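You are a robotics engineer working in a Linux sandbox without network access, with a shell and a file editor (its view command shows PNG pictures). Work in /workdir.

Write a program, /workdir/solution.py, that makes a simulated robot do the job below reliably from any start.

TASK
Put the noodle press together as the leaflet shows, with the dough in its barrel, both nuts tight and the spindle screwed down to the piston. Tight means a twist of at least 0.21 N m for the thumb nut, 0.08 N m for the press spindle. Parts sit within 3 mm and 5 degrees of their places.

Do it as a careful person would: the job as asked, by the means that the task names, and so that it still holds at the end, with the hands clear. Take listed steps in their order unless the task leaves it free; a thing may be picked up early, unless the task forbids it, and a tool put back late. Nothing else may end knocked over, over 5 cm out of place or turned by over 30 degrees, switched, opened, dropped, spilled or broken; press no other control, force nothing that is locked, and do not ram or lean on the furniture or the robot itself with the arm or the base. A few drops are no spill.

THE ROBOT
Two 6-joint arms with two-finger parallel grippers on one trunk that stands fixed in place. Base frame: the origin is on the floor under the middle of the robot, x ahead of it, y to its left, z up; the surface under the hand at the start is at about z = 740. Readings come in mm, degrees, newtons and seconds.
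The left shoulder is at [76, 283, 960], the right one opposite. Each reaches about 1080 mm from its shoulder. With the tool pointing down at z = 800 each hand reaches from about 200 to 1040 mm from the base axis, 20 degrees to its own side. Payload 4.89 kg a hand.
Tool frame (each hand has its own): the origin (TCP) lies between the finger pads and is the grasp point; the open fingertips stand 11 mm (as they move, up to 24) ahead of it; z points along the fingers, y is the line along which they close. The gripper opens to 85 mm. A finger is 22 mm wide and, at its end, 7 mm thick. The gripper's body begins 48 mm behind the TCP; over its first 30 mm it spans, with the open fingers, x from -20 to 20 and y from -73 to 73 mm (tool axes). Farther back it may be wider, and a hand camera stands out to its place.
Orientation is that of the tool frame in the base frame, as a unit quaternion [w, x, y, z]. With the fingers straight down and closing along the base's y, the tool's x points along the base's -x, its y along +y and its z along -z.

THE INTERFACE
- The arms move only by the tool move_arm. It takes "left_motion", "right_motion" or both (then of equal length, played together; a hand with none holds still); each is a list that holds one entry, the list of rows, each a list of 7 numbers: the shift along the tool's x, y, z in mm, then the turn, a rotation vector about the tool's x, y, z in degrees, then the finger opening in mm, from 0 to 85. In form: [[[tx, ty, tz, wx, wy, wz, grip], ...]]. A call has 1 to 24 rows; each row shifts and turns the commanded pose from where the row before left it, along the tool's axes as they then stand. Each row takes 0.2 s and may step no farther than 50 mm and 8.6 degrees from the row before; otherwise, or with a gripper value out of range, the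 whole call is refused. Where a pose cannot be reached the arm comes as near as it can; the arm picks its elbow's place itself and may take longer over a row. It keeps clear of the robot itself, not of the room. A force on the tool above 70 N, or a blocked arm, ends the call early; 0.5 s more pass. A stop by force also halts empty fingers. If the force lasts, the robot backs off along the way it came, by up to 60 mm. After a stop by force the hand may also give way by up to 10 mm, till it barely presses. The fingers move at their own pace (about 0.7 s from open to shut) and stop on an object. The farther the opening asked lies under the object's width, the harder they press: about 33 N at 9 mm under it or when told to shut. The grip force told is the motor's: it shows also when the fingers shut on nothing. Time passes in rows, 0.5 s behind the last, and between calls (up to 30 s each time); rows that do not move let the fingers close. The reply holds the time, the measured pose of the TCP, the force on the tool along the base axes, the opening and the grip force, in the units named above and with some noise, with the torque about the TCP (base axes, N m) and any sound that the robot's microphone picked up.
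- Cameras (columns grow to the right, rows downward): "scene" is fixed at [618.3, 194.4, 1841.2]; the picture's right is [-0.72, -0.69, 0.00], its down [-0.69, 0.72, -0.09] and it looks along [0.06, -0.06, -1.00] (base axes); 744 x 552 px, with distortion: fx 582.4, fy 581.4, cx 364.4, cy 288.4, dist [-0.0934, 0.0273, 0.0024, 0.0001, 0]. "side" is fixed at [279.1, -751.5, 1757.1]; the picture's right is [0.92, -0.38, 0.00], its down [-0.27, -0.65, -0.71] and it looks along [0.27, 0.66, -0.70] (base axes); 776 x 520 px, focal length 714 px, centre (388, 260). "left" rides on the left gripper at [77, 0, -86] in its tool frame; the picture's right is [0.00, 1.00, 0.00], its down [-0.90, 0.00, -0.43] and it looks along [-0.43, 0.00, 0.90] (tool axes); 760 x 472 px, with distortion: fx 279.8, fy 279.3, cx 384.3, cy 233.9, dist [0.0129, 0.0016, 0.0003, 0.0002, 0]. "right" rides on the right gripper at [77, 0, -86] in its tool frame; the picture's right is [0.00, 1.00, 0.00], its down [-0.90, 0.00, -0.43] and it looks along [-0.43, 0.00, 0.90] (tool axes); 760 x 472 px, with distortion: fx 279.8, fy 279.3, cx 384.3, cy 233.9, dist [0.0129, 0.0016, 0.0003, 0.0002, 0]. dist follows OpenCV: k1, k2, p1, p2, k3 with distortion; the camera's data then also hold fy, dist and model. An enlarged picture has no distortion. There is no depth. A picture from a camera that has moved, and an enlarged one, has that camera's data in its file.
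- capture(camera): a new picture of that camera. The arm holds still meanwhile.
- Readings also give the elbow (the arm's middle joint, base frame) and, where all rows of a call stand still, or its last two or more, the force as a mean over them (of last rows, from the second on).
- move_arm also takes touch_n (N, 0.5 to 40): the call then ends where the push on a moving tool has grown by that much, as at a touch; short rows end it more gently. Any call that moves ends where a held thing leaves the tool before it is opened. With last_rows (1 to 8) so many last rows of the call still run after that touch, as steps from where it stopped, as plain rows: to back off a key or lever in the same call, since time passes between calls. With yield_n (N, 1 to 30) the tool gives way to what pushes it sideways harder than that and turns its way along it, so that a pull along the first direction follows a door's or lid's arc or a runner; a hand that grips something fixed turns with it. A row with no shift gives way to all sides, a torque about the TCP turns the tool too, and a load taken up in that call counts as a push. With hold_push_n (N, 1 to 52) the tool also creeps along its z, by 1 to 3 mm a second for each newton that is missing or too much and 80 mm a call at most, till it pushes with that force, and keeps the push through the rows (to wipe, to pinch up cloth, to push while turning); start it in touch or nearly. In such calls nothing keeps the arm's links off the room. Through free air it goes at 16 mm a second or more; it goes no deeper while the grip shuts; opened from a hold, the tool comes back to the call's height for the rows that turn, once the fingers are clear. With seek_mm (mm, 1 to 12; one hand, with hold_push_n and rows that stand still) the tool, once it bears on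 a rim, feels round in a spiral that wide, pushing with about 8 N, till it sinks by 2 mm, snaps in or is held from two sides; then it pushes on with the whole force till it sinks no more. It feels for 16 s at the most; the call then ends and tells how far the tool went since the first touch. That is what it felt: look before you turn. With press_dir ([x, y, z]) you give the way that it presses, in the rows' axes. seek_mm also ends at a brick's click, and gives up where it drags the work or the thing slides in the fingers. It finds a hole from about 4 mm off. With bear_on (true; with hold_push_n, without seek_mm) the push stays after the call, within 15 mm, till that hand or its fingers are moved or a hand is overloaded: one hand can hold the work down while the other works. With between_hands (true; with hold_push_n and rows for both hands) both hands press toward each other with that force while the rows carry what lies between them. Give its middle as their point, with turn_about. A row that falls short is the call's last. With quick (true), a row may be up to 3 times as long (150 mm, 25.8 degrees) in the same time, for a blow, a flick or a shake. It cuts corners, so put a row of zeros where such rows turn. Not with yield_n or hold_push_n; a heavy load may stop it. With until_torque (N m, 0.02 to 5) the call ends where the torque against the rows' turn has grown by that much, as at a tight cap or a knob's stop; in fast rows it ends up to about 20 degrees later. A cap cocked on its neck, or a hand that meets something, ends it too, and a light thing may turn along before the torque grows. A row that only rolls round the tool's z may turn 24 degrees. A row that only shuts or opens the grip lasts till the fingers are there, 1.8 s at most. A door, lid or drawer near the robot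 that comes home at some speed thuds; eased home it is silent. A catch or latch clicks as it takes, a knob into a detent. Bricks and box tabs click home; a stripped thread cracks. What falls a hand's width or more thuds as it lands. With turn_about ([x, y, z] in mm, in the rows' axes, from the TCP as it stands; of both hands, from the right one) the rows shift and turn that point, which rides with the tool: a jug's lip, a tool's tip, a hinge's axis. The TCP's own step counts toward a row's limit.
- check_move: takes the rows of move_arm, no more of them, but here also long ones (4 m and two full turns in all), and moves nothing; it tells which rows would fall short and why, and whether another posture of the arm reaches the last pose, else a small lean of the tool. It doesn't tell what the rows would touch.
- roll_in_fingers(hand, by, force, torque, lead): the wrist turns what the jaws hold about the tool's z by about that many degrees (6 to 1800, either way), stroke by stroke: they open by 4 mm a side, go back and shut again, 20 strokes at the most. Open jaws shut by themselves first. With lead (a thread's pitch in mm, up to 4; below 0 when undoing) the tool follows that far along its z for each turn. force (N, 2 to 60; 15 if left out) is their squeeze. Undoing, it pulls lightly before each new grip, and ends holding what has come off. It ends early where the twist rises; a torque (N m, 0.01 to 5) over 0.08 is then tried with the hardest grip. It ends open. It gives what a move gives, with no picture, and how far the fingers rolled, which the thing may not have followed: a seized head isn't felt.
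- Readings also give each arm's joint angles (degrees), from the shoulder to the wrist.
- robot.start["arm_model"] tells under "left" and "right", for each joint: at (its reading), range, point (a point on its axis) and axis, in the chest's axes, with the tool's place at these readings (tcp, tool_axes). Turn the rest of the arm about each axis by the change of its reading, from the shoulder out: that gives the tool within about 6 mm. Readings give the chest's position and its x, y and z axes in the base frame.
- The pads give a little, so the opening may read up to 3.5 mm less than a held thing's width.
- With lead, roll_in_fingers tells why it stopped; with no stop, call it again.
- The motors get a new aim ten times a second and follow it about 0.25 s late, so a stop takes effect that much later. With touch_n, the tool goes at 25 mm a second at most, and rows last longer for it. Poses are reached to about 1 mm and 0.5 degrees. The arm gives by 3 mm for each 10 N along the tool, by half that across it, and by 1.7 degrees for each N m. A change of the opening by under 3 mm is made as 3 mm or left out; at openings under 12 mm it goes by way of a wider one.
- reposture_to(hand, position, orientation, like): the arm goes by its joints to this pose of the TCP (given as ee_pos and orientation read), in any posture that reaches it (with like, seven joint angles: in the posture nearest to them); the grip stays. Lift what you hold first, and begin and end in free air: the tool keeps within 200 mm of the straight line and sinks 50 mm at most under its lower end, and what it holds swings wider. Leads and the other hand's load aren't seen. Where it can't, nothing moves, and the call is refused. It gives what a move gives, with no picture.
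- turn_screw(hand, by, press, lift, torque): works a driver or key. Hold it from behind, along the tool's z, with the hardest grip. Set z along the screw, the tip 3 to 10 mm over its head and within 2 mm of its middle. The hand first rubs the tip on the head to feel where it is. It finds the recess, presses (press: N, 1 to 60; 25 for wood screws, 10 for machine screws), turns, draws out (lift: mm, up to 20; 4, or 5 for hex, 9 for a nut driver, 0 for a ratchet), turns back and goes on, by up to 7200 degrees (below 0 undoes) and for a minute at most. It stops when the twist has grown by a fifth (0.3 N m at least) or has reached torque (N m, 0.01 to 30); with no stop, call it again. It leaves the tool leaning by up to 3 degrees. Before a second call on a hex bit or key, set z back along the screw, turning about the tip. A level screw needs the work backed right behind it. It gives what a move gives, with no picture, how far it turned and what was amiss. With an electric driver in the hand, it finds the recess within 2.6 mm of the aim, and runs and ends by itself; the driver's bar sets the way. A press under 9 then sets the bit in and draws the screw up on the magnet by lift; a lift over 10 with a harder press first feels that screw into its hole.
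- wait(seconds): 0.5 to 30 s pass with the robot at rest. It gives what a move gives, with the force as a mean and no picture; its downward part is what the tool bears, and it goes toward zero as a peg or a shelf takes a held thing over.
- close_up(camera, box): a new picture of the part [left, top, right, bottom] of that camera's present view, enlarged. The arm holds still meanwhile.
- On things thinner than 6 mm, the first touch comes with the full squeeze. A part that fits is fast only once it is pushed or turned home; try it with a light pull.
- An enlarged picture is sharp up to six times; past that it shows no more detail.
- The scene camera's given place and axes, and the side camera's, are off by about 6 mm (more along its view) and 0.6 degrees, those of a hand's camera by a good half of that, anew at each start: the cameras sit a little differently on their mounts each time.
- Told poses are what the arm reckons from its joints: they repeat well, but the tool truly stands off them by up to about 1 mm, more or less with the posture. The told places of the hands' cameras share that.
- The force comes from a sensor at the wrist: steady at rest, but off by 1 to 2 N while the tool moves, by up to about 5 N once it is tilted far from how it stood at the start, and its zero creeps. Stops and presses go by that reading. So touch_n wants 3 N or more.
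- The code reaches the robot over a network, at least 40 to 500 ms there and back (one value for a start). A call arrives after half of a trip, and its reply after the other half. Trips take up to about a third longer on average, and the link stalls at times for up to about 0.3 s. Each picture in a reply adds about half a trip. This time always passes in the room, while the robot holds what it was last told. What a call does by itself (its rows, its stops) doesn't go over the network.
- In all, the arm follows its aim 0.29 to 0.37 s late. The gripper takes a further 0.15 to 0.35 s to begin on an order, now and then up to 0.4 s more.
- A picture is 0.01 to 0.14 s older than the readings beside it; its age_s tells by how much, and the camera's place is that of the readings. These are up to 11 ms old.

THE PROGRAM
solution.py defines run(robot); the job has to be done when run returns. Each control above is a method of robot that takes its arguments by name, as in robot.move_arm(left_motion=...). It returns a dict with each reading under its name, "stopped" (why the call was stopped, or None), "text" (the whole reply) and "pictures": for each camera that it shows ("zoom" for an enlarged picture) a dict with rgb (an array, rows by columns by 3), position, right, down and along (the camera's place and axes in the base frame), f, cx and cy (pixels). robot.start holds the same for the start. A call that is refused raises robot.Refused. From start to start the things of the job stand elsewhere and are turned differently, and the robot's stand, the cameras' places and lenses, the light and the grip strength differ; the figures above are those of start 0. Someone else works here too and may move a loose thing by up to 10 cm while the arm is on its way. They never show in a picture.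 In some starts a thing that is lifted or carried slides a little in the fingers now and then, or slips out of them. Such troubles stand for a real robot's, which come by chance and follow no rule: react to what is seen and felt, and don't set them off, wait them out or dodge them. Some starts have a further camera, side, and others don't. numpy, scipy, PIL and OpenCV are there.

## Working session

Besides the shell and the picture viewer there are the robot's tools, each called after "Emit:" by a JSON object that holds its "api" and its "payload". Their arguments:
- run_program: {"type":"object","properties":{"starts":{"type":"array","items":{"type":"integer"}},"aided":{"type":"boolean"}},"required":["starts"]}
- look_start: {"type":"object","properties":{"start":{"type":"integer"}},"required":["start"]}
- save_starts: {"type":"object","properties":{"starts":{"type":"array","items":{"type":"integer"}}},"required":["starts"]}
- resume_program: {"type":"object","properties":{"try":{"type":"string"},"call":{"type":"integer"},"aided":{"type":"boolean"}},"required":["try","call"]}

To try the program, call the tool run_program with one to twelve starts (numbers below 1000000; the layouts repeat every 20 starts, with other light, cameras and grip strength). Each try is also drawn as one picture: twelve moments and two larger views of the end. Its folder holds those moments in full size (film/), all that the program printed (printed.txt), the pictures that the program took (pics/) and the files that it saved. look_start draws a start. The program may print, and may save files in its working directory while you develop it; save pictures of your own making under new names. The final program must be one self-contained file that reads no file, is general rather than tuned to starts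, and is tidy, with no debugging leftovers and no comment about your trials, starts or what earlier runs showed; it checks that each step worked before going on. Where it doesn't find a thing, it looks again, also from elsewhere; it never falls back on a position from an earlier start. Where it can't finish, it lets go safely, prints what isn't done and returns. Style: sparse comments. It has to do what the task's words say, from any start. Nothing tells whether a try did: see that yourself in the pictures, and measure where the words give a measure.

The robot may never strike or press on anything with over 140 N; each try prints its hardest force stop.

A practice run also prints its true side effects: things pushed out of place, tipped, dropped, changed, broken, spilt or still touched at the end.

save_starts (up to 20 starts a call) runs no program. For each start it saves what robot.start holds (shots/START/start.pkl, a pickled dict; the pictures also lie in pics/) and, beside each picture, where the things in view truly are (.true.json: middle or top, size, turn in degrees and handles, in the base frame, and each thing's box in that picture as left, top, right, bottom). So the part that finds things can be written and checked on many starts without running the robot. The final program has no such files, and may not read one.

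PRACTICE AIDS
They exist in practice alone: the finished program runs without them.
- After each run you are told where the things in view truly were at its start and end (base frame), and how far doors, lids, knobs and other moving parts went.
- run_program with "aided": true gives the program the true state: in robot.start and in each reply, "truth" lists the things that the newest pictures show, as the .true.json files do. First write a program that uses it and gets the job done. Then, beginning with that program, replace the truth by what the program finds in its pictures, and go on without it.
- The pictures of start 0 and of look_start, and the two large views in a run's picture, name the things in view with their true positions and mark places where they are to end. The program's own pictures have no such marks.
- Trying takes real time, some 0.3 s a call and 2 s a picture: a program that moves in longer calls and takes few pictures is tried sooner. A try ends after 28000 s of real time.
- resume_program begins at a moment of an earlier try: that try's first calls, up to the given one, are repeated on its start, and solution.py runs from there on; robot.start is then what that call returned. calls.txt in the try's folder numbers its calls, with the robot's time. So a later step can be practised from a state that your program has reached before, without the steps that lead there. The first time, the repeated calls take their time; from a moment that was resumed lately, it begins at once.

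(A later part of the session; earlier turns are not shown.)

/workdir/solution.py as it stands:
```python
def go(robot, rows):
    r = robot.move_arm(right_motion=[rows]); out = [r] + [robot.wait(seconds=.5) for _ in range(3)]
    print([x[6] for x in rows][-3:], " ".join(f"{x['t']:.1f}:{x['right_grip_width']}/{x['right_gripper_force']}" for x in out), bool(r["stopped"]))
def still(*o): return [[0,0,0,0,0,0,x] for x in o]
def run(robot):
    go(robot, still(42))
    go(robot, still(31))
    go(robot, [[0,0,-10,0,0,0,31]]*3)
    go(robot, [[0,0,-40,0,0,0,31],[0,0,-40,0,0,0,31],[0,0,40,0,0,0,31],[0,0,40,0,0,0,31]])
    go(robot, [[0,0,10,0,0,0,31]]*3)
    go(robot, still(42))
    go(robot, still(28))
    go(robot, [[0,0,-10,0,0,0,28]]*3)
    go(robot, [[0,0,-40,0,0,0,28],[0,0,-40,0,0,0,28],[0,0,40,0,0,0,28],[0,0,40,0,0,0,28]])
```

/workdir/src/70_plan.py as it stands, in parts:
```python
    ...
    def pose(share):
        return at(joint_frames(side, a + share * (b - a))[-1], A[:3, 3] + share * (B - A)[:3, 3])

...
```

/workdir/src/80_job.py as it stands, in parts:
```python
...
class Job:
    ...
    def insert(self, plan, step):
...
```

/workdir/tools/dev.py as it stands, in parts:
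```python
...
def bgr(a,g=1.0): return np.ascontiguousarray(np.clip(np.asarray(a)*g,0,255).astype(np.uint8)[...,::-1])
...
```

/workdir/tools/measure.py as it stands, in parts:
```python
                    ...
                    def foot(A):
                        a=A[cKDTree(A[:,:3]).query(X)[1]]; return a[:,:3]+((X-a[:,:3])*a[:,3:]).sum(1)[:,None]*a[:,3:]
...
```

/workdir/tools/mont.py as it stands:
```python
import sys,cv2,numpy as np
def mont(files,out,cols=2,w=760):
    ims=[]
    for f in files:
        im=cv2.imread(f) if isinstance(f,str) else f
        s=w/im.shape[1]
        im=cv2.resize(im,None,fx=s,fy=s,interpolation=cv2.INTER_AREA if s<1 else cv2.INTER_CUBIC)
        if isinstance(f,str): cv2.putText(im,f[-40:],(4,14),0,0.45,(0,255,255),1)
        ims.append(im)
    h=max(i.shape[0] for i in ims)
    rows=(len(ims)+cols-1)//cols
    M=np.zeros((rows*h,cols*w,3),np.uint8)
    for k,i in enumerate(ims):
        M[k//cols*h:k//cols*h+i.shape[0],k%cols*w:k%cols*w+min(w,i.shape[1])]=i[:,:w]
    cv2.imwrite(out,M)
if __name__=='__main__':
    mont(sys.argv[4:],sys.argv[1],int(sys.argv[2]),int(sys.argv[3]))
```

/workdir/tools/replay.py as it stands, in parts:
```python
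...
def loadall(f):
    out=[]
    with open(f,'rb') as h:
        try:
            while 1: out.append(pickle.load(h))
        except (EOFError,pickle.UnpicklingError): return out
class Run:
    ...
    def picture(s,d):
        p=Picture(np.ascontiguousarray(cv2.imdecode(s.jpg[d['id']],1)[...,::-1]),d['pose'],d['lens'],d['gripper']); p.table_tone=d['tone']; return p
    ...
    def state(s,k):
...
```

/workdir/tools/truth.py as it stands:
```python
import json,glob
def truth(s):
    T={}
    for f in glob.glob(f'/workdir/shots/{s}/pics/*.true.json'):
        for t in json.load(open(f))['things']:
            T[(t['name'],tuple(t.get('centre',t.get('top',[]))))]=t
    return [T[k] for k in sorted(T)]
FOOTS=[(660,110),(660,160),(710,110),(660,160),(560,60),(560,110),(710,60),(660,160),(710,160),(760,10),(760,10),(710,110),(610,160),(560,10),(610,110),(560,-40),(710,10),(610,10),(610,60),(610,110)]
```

```bash
cd /workdir; cat tools/build.sh tools/sub.py; ls tools exp runs | head -100
```

```text
#!/bin/bash
# tools/build.sh [final | extra files...]
cd /workdir
if [ "$1" = final ]; then cat src/*.py > solution.py; else cat src/*.py exp/probe.py "$@" > solution.py; fi
python3 -c "import solution" && rm -rf __pycache__ && wc -l solution.py
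def sub(f,a,b,n=1):
    f='/workdir/'+f if '/' in f else __import__('glob').glob(f'/workdir/src/*{f}.py')[0]
    s=open(f).read(); assert s.count(a)==n,(f,a,s.count(a)); open(f,'w').write(s.replace(a,b))
exp:
dough0.py
drops.py
lib0.py
probe.py

runs:
002_start11
003_start11
004_start11
005_start11
006_start18
007_start18
008_start18
009_start18
010_start18
011_start18
012_start20
012_start21
012_start22
012_start23
012_start24
012_start25
012_start26
012_start27
012_start28
012_start29
013_start30
013_start31
013_start32
013_start33
013_start34
013_start35
013_start36
013_start37
013_start38
013_start39
014_start24
014_start25
014_start31
014_start38
015_start24
015_start25
016_start24
016_start25
016_start31
016_start38
017_start46
017_start48
017_start50
017_start53
018_start50
019_start50

tools:
build.sh
dev.py
drop_test.py
measure.py
mock.py
mont.py
ortho.py
replay.py
show.py
sub.py
sum.py
survey_test.py
truth.py
```

```bash
cd /workdir; cat exp/probe.py tools/mock.py tools/replay.py tools/drop_test.py
```

```text
# ---- development probe (not part of the final program)
import pickle as _pk, time as _tm, os as _os, sys as _sys, traceback as _tb
np.set_printoptions(precision=1, suppress=True, linewidth=200)
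_S = {"t": 0, "n": 0, "pic": 0, "fit": 0, "truth": {}, "job": None}
def _log(*a):
    with open("log.txt", "a") as f: print(f"[{_S['n']} t{_S['t']:.0f}]", *a, file=f)
def _dump(name, o):
    with open(name, "ab") as f: _pk.dump(o, f)
_call = Link.call
def _c(self, control, **k):
    _S["n"] += 1
    r = _call(self, control, **k)
    _S["t"] = r.get("t", _S["t"])
    if r.get("truth"):
        _S["truth"] = r["truth"]
    if control == "move_arm":
        a = "left" if "left_motion" in k else "right"
        g = {x: v for x, v in k.items() if "motion" not in x}
        fr = [f.name for f in _tb.extract_stack()[:-1] if f.name not in ("<genexpr>", "run", "follow", "g")][-3:]
        _log("   mv", a[0], ">".join(fr), len(k[a + "_motion"][0]), g or "", r[a + "_ee_pos"], "F", r[a + "_wrist_force"], "Mz", r[a + "_moment"][2], "w", r[a + "_grip_width"], r[a + "_gripper_force"], ("STOP " + r["stopped"][:110]) if r["stopped"] else "")
        odd = [l for l in r["text"].split("\n") if not l.startswith(("left_", "right_", "chest", "t:", "stopped in", "left joints allow", "right joints allow")) and l.strip()]
        if odd: _log("   txt", " | ".join(odd)[:300])
    return r
Link.call = _c
def _pid(p):
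    if not hasattr(p, "id"):
        p.id = _S["pic"] = _S["pic"] + 1
        _dump("pictures.pkl", (p.id, cv2.imencode(".jpg", p.rgb[..., ::-1], [cv2.IMWRITE_JPEG_QUALITY, 97, cv2.IMWRITE_JPEG_SAMPLING_FACTOR, cv2.IMWRITE_JPEG_SAMPLING_FACTOR_444])[1], _S["truth"]))
    return dict(id=p.id, pose=p.pose, lens=p.lens, gripper=p.gripper, tone=p.table_tone)
_NAMES = {"bar": "bridge bar", "plate": "cradle plate", "column": "column", "foot": "press foot", "dough": "dough roll"}
def _err(kind, pose):
    m = apply(pose, SHAPES[kind].middle)
    e = [m - t["centre"] for t in _S["truth"] if "centre" in t and (t["name"] == _NAMES[kind] if kind in _NAMES else kind in t["name"])]
    return f"err {min(e, key=norm)}" if e else ""
_fit = fit
def fit(things, pictures, leeway, others=(), axes=np.eye(4), finest=0.25):
    t0 = _tm.process_time()
    r = _fit(things, pictures, leeway, others, axes, finest)
    names = [f.name for f in _tb.extract_stack()[:-1] if f.name not in ("g", "<listcomp>", "<genexpr>")]
    if "sightings" in names and finest == 1.0: return r
    _S["fit"] += 1
    who = ">".join(names[-2:])
    _dump("fits.pkl", dict(n=_S["fit"], who=who, things=[(t.kind, t.pose) for t in things], pictures=[_pid(p) for p in pictures], leeway=leeway, others=[(t.kind, t.pose) for t in others], axes=axes, finest=finest, result=tuple(r)))
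    d = r.pose @ inv(things[0].pose)
    _log("  fit" if not (names[-1] == "refit" and finest > .5) and "sightings" not in names else "   rough", _S["fit"], who, things[0].kind, f"{r.score:.2f}/{r.worst:.2f}", "d", apply(d, things[0].middle) - things[0].middle, "at", r.pose[:3, 3], f"lean {lean(r.pose):.1f}", _err(things[0].kind, r.pose), f"{_tm.process_time() - t0:.1f}s")
    return r
def _wrap(cls, name, before=None, after=None):
    f = getattr(cls, name)
    def g(*a, **k):
        if before: before(*a, **k)
        r = f(*a, **k)
        if after: after(r, *a, **k)
        return r
    setattr(cls, name, g)
def _state(j, tag):
    w = j.world
    _dump("states.pkl", dict(tag=tag, n=_S["n"], things=[(t.kind, t.pose, t.step and tuple(t.step)) for t in w.things], corners=w.corners, spots=None if w.spots is None else w.spots.astype(np.float16), clutter=w.clutter.astype(np.float16), walls=w.walls,
          hands=[dict(side=h.side, pose=h.pose, opening=h.opening, mount=h.mount, load=h.load and (w.things.index(h.load.thing), h.load.grip, h.load.width)) for h in j.hands]))
_wrap(Job, "__init__", after=lambda r, j, robot: _S.update(job=j))
_wrap(Job, "advance", lambda j, step, whim: _log("STEP", step.kind, step.along, "try", whim))
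_wrap(Job, "pick", lambda j, p, t: _log(" PICK", t.kind, p.hand.side, f"cost {p.cost:.1f} tilt {180 - lean(p.tool):.0f}/{180 - lean(p.goal @ p.grip):.0f} width {p.width} open {p.opening}/{p.release} final {p.final}"))
_wrap(Job, "calibrate", after=lambda r, j: _log(" CAL", j.world.foot.pose[:3, 3], heading(j.world.foot.pose[:, 0]).round(2), [((inv(MOUNT) @ h.mount)[:3, 3], rotvec(inv(MOUNT) @ h.mount) * 10, h.bias) for h in j.hands]))
_wrap(World, "overhead", after=lambda r, w: _log(" OVERHEAD", _pid(r)["id"]))
def _sb(self, *a):
    Exception.__init__(self, *a); _log("SETBACK", *a)
    if _S["job"]: _state(_S["job"], a[0])
Setback.__init__ = _sb
# kinematic dry run of the job: real survey, no hand pictures
import sys,time,os; sys.path.insert(0,'/workdir/tools')
import dev
from dev import *
from survey_test import FakeLink
class Refused(Exception): pass
class Mock:
    Refused=Refused
    def __init__(s,D):
        s.D=D; st=D['start']; s.T={}; s.w={}; s.f={}; s.t=0; s.calls=0; s.pics=0; s.k=0; s.turned=0; s.job=None
        for a in INWARD:
            s.T[a]=shift(*st[a+'_ee_pos']); s.T[a][:3,:3]=Rotation.from_quat(np.roll(st[a+'_orientation'],-1)).as_matrix(); s.w[a]=85; s.f[a]=0
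    def rep(s,stopped=None):
        r={'stopped':stopped,'t':s.t,'text':''}
        for a in INWARD:
            r.update({a+'_ee_pos':s.T[a][:3,3].copy(),a+'_orientation':np.roll(Rotation.from_matrix(s.T[a][:3,:3]).as_quat(),1),a+'_grip_width':s.w[a],a+'_gripper_force':s.f[a],a+'_wrist_force':[0,0,0],a+'_moment':[0,0,.4*(s.f[a]>0)]})
        return r
    def wait(s,seconds): s.t+=seconds; return s.rep()
    def capture(s,camera):
        s.pics+=1
        if camera=='scene': return {'pictures':{'a':[p for p in s.D['pics'] if p['tag']=='scene'][0]}}
        p=dict(s.D['start']['pictures'][camera]); C=s.T[camera]@MOUNT
        p.update(position=C[:3,3],right=C[:3,0],down=C[:3,1],along=C[:3,2]); return {'pictures':{'a':p}}
    def close_up(s,camera,box):
        if camera!='scene':
            h,w=s.D['start']['pictures'][camera]['rgb'].shape[:2]
            assert 0<=box[0]<box[2]<=w and 0<=box[1]<box[3]<=h,box
            return s.capture(camera)
        s.k+=1; return {'pictures':{'a':[p for p in s.D['pics'] if p['tag']=='tile'][s.k%9]}}
    def move_arm(s,left_motion=None,right_motion=None,touch_n=None,until_torque=None):
        a='left' if left_motion else 'right'; rows=(left_motion or right_motion)[0]; assert 1<=len(rows)<=24; s.calls+=1; s.t+=.9
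        for r in rows:
            assert norm(r[:3])<=50 and (norm(r[3:6])<=8.6 or (r[3]==r[4]==0 and abs(r[5])<=24)) and 0<=r[6]<=85,r
            s.T[a]=s.T[a]@shift(*r[:3])@turn(*r[3:6]); s.t+=max(.2,norm(r[:3])/25 if touch_n else 0)
            assert posture(a,s.T[a],slack=8) is not None,(a,s.T[a])
        s.w[a]=max(r[6],s.want); s.f[a]=30*(r[6]<s.want)
        if until_torque:
            s.turned+=1
            if s.turned%8==0: return s.rep('torque')
        return s.rep()
    want=0
real_fit=dev.fit
def fake_fit(things,pictures,*a,**k):
    if pictures[0].gripper is None: return real_fit(things,pictures,*a,**k)
    return Fit(.8,things[0].pose,.8)
dev.fit=fake_fit
def wrapm(cls,name,before):
    f=getattr(cls,name)
    def g(*a,**k): before(*a,**k); return f(*a,**k)
    setattr(cls,name,g)
def onpick(j,plan,thing):
    R.want=plan.width
    out.append(f'{thing.kind}:{plan.hand.side[0]}{plan.cost:.0f}'+(f' t{180-lean(plan.tool):.0f}/{180-lean(plan.goal@plan.grip):.0f}' if min(lean(plan.tool),lean(plan.goal@plan.grip))<175 else '')+('' if plan.final else ' RELAY')+(' narrow' if plan.opening-plan.width<10 else ''))
wrapm(Job,'pick',onpick); wrapm(Job,'tighten',lambda j,t:setattr(R,'want',HOLDS[t.kind][-1].width))
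real_refresh=World.refresh
def cached_refresh(w,picture,things,leeway):
    f=f'/tmp/world{S}.pkl'
    if not os.path.exists(f):
        real_refresh(w,picture,things,leeway); pickle.dump([t.pose for t in w.things],open(f,'wb'))
    for t,p in zip(w.things,pickle.load(open(f,'rb'))):
        if t in things and t.pose is None: t.place(p)
World.refresh=cached_refresh
if __name__=='__main__':
  for S in map(int,sys.argv[1:]):
    R=Mock(load_survey(S)); out=[]; t0=time.time(); run(R)
    print(S,f'cpu {time.time()-t0:.0f} sim {R.t:.0f} calls {R.calls} pics {R.pics}',', '.join(out),flush=True)
# python3 tools/replay.py RUN [cols w] FIT... -> overlays of logged fits (green result, magenta start) in view/a.png
import sys; sys.path.insert(0,'/workdir/tools')
from dev import *
def loadall(f):
    out=[]
    with open(f,'rb') as h:
        try:
            while 1: out.append(pickle.load(h))
        except (EOFError,pickle.UnpicklingError): return out
class Run:
    def __init__(s,name):
        s.dir=sorted(glob.glob(f'/workdir/runs/*_start{name}'))[-1] if str(name).isdigit() else '/workdir/runs/'+name
        P=loadall(s.dir+'/pictures.pkl'); s.jpg={p[0]:p[1] for p in P}; s.truth={p[0]:p[2] for p in P}; s.fits={f['n']:f for f in loadall(s.dir+'/fits.pkl')}
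    def picture(s,d):
        p=Picture(np.ascontiguousarray(cv2.imdecode(s.jpg[d['id']],1)[...,::-1]),d['pose'],d['lens'],d['gripper']); p.table_tone=d['tone']; return p
    def args(s,n):
        f=s.fits[n]; return [Thing(*t) for t in f['things']],[s.picture(d) for d in f['pictures']],f['leeway'],[Thing(*t) for t in f['others']],f['axes'],f['finest']
    def state(s,k):
        d=loadall(s.dir+'/states.pkl')[k]; hands=[]
        w=World(None,hands)
        for t,(kind,pose,step) in zip(w.things,d['things']): t.place(pose); t.step=step and Step(*step)
        w.corners,w.spots,w.clutter,w.walls=d['corners'],d['spots'].astype(float),d['clutter'].astype(float),d['walls']
        for h in d['hands']:
            o=types.SimpleNamespace(**h); o.load=h['load'] and Load(w.things[h['load'][0]],*h['load'][1:]); o.span=o.load.width if o.load else o.opening
            o.view=lambda tool,o=o: View(tool@o.mount,np.array([[280,0,380],[0,280,236],[0,0,1.]]),(760,472),(tool,o.span)); hands.append(o)
        return w,d['tag']
def draw(p,things,others,pose,g=1.25,start=True):
    im=cv2.resize(bgr(p.rgb,g),None,fx=2,fy=2,interpolation=cv2.INTER_CUBIC); M=pose@inv(things[0].pose)
    for T,c in [(np.eye(4),(255,0,255))]*start+[(M,(0,255,0))]:
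        E=p.template([Thing(t.kind,T@t.pose) for t in things],2,others)[0]
        for u in p.project(E[:,:3]): cv2.circle(im,tuple(np.round(u*2+.5).astype(int)),1 if p.scale(things[0].middle)<2.5 else 2,c,-1)
    if p.scale(things[0].middle)*things[0].shape.radius*5<p.size[1]:
        c=p.project(apply(M,things[0].middle))*2; h=int(p.scale(things[0].middle)*(things[0].shape.radius*2+60)*2)
        im=cv2.getRectSubPix(im,(int(h*1.61),h),tuple(map(float,np.clip(c,0,p.size*2-1))))
    return im
if __name__=='__main__':
    R=Run(sys.argv[1]); ims=[]
    for n in sys.argv[4:]:
        n,*k=map(int,n.split('.')); th,ps,_,ot,_,_=R.args(n)
        for p in [ps[i] for i in k] or ps:
            im=draw(p,th,ot,R.fits[n]['result'][1]); im=cv2.resize(im,(1000,1000*im.shape[0]//im.shape[1]),interpolation=cv2.INTER_AREA); cv2.putText(im,f"{n} {th[0].kind} {R.fits[n]['result'][0]:.2f}",(5,28),0,1,(0,255,255),2); ims.append(im)
    mont(ims,'/workdir/view/a.png',int(sys.argv[2]),int(sys.argv[3]))
import sys,time; sys.path.insert(0,'/workdir/tools')
from replay import *
import dev
def scene(name):
    R=Run(name); D=loadall(R.dir+'/drops.pkl'); w,_=R.state(-1); return R,D,w
if __name__=='__main__':
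  for s in sys.argv[1:]:
    R,D,w=scene(s); over=R.picture(D[0]["overhead"]); over.backdrop=lifted(w.clutter[:,:2],740)
    for t in w.things[4:]: t.step=None; t.lose()
    t0=time.time(); w.refresh(over,w.things[1:]); print('==',s,f'refresh {time.time()-t0:.0f}s','missing',[t.kind for t in w.things if t.pose is None])
    best=[]; f0=dev.fittest
    def spy(f): best.append(f0(f).score); return f0(f)
    dev.fittest=spy; ims=[]
    for d in D[1:]:
        row=d['row']; k=NAMES[row['name']]; c=[t for t in w.standing() if t.kind==k]
        if not c: print(k,'not found'); continue
        t=min(c,key=lambda t:norm(t.middle-row['centre'])); e0=norm(t.middle-row['centre']); l0=lean(t.pose); t0=time.time(); ps=[R.picture(p) for p in d['pictures']]
        try: w.measure(t,ps); r=f'{norm(t.middle-row["centre"]):.1f}mm lean {lean(t.pose):.0f}'; ims.append(draw(ps[0],[t],w.standing(t),t.pose,start=False))
        except Setback: r='REJECTED'
        print(f'{k:8} true {row["tilt"]:3} over {e0:.0f}mm lean {l0:.0f} -> {r} {best[-1]:.2f} {time.time()-t0:.0f}s',flush=True)
    dev.fittest=f0
    pickle.dump([t.pose for t in w.things],open(f'/tmp/measured_{s}.pkl','wb'))
```

```bash
cd /workdir; cat tools/dev.py | head -60; cat exp/drops.py; cat tools/sum.py; grep -n "refresh" tools/*.py | cut -c1-200
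```

```text
import sys,glob,pickle,numpy as np,cv2,types
sys.path.insert(0,'/workdir/tools')
np.set_printoptions(precision=2,suppress=True,linewidth=170)
from mont import mont
from scipy.spatial import cKDTree
from truth import truth,FOOTS
for _f in sorted(glob.glob('/workdir/src/*.py')):
    exec(compile(open(_f).read(),_f,'exec'))
def load_survey(s):
    D=pickle.load(open(sorted(glob.glob(f'/workdir/runs/*_start{s}/survey.pkl'))[-1],'rb'))
    for q in D['pics']+list(D['start']['pictures'].values()): q['rgb']=cv2.imdecode(q['rgb'],1)
    return D
def bgr(a,g=1.0): return np.ascontiguousarray(np.clip(np.asarray(a)*g,0,255).astype(np.uint8)[...,::-1])
NAMES={'bridge bar':'bar','dough roll':'dough','plate rest':'rest','press foot':'foot','barrel':'barrel','press spindle':'spindle','piston':'piston','steel dish':'dish','thumb nut':'nut','saucer':'saucer','spacer tube':'tube','column holder':'holder','column':'column','brass die':'die','cradle plate':'plate'}
def true_things(rows,s=None):
    out={}
    for t in rows:
        if t['name'] not in NAMES: continue
        k=NAMES[t['name']]; R=turn(z=t['yaw'])
        if k=='spindle' and t['tilt']>5: R=R@turn(y=-t['tilt'])
        out[k,tuple(t['centre'])]=types.SimpleNamespace(kind=k,shape=SHAPES[k],pose=shift(*t['centre'])@R@shift(*-SHAPES[k].middle),tilt=t['tilt'])
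    out=list(out.values())
    if s is not None and not any(t.kind=='foot' for t in out): out.append(types.SimpleNamespace(kind='foot',shape=SHAPES['foot'],pose=shift(*FOOTS[s%20],740)@turn(z=-90),tilt=0))
    return out
def overlay(p,things,k=2,g=1.3,crop=None,others=()):
    im=cv2.resize(bgr(p.rgb,g),None,fx=k,fy=k,interpolation=cv2.INTER_CUBIC)
    for sh,T in things:
        E=p.template([types.SimpleNamespace(shape=sh,pose=T)],2,others)[0]
        for u in p.project(E[:,:3]): cv2.circle(im,tuple(np.round((u+.5)*k-.5).astype(int)),1,(0,255,0),-1)
    if crop:
        sh,T=things[0]; uv=(p.project(apply(T,sh.points))+.5)*k; c=(uv.min(0)+uv.max(0))/2; h=int(np.ptp(uv,axis=0).max()*crop)
        im=cv2.getRectSubPix(im,(min(h,1500),min(h,1500)),tuple(map(float,np.round(np.clip(c,0,np.array(im.shape[1::-1])-1)))))
    return im


# ---- experiment: dough grip, and parts let fall on the way
_KINDS={'bridge bar':'bar','dough roll':'dough','barrel':'barrel','press spindle':'spindle','piston':'piston','steel dish':'dish','thumb nut':'nut','spacer tube':'tube','column':'column','cradle plate':'plate','brass die':'die'}
def _true_pose(t):
    k=_KINDS[t['name']]
    return shift(*t['centre'])@turn(z=t['yaw'])@turn(y=t['tilt'])@shift(*-SHAPES[k].middle)
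_grip=Hand.grip
def _g(hand,opening):
    if opening==28 and not _S.get('dough') and hand.pose[2,3]<815 and hand.opening>45 and _S.get('kind')=='dough':
        _S['dough']=1
        for seq in ([38,35,32,29,26],[38,34,31,28,25],[38,30,27],[38,27],[45,26]):
            for o in seq:
                _grip(hand,o); out=[(hand.width,float(hand.reading('gripper_force')))]
                for _ in range(3 if o<33 else 0):
                    hand.link.call('wait',seconds=.5); out.append((hand.width,float(hand.reading('gripper_force'))))
                _log('DOUGH',o,out)
        _grip(hand,40)
    _grip(hand,opening)
    if _S.get('kind')=='dough': hand.link.call('wait',seconds=2)
Hand.grip=_g
def run(robot):
    job=Job(robot); w=job.world; job.survey(); rng=np.random.default_rng(int(w.foot.pose[0,3]*1000)); gone=[]
    for step in STEPS:
        _S['kind']=step.kind
        _log('STEP',step.kind,0,0)
        try:
            plan=job.fetch(step,0); hand=plan.hand; thing=hand.load.thing
            way=route(w,hand,raised(plan.goal,step.slide-step.short+25)@plan.grip)
            hand.follow(way[:int(rng.uniform(0,.75)*len(way))])
            here=hand.pose[:3,3]; hand.load=None; hand.grip(min(85,plan.width+25)); hand.link.call('wait',seconds=2)
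            job.travel(hand,post(w,hand.side)); thing.step=step; gone.append(thing)
            w.link.call('capture',camera='scene')
            rows=[t for t in _S['truth'] if _KINDS.get(t['name'])==thing.kind and all(norm(o.middle-t['centre'])>12 for o in w.standing() if o.kind==thing.kind)]
            if rows: thing.place(_true_pose(rows[0]))
            _log('DROP',thing.kind,'from',here,'to',[(t['centre'],t['tilt']) for t in rows])
        except Setback:
            for hand in job.hands:
                try:
                    if hand.load: hand.load=None; hand.grip(70)
                    job.travel(hand,post(w,hand.side))
                except Setback: pass
    job.withdraw(); p=w.overhead(); _state(job,'end'); w.link.call('capture',camera='scene'); rows=list(_S['truth'])
    _dump('drops.pkl',dict(overhead=_pid(p),truth=rows))
    for t in rows:
        if t['name'] not in _KINDS: continue
        try:
            thing=min((o for o in w.standing() if o.kind==_KINDS[t['name']]),key=lambda o:norm(o.middle-t['centre']),default=None)
            if not thing: continue
            thing.place(_true_pose(t)); hand=job.nearest(thing.middle); hand.grip(85)
            like=at(DOWN,thing.middle+100*UP); pics=[]; wides=[]
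            for _ in range(2):
                like=viewpoint(w,hand,thing,like,[q.pose[:3,3] for q in pics]); job.travel(hand,like)
                if not pics: wides.append(w.snap(hand))
                pics.append(w.snap(hand,thing.middle[None],thing.shape.radius+15))
            _dump('drops.pkl',dict(row=t,pictures=[_pid(q) for q in pics],wide=_pid(wides[0])))
            job.travel(hand,post(w,hand.side))
        except Setback: pass
"""sum.py RUNDIR.. : one line per step with scores; setbacks, sounds, stops"""
import sys,re,glob
for a in sys.argv[1:]:
    d=sorted(glob.glob(f'/workdir/runs/*_start{a}'))[-1] if a.isdigit() else a
    print('==',d.split('/')[-1]); cur=None; out=[]
    def flush():
        if cur: print(cur['h'], ' '.join(f"{k}{max(v):.2f}" if k!='w' else f"w{min(v):.2f}" for k,v in cur['s'].items()), cur['p'], *cur['x'])
    for l in open(d+'/log.txt'):
        m=re.match(r'\[(\d+) t(\d+)\] +(.*)',l)
        if not m: continue
        n,t,b=m.groups()
        if b.startswith('STEP'):
            flush(); cur=dict(h=f"[{n}] {b.split()[1]}",s={},p='',x=[])
        if cur is None: cur=dict(h='start',s={},p='',x=[])
        if b.startswith('fit'):
            w=b.split(); who=w[2]; sc=float(w[4].split('/')[0])
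            k={'measure>refit':'m','fetch>pick':'p','line_up>refit':'l','confirm>refit':'c'}.get(who,'w' if 'watch' in who else None)
            if k: cur['s'].setdefault(k,[]).append(sc)
        elif b.startswith('PICK'):
            w=b.split(); cur['p']+=f"<{w[2][0]} c{w[4]} t{w[6]} w{w[8]}{'' if w[-1]=='True' else ' RELAY'}>"
        elif b.startswith('SETBACK'): cur['x'].append(f"\n    !![{n}] "+b[8:])
        elif b.startswith('NOTE'): cur['x'].append(f"\n    [{n}] "+b[5:150])
        elif b.startswith('txt'): cur['x'].append(f"\n    txt[{n}] "+b[4:130])
    flush()
tools/drop_test.py:10:    t0=time.time(); w.refresh(over,w.things[1:]); print('==',s,f'refresh {time.time()-t0:.0f}s','missing',[t.kind for t in w.things if t.pose is None])
tools/mock.py:55:real_refresh=World.refresh
tools/mock.py:56:def cached_refresh(w,picture,things,leeway):
tools/mock.py:59:        real_refresh(w,picture,things,leeway); pickle.dump([t.pose for t in w.things],open(f,'wb'))
tools/mock.py:62:World.refresh=cached_refresh
tools/survey_test.py:13:        t2=time.time(); W.refresh(P,[t],4)
```

```bash
cd /workdir; cat > /tmp/a.py <<'E'
import sys; sys.path.insert(0,'/workdir/tools')
from replay import *
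ims=[]
for n in ('017_start50','017_start53'):
    R=Run(n); S=loadall(R.dir+'/states.pkl'); print(n,[(k,s['tag']) for k,s in enumerate(S)])
    k=[k for k,s in enumerate(S) if 'no grip' in s['tag']][0]
    w,_=R.state(k); t=[t for t in w.things if t.kind=='spindle'][0]; print(t.middle,t.pose[:3,2], w.foot.middle, w.walls)
    f=[f for f in R.fits.values() if f['pictures'][0]['gripper'] is None][0]; p=R.picture(f['pictures'][0]); ims.append(bgr(p.rgb,1.2))
mont(ims,'/workdir/view/a.png',1,1000)
E
OMP_NUM_THREADS=1 python3 /tmp/a.py
```

```text
017_start50 [(0, 'the fingers missed it'), (1, 'no grip on it is free'), (2, 'end')]
[889.93 240.95 753.58] [ 0.18 -0.98  0.  ] [760.18   9.77 758.96] [(array([ 1., -0.,  0.]), np.float64(1204.6878881710102)), (array([0., 1., 0.]), np.float64(614.0629757676803))]
017_start53 [(0, 'no grip on it is free'), (1, 'end')]
[680.96 390.86 754.01] [0.27 0.96 0.  ] [560.75  10.22 758.97] [(array([ 1.  , -0.01,  0.  ]), np.float64(1011.1799941147102)), (array([0.01, 1.  , 0.  ]), np.float64(613.186523492813))]
```

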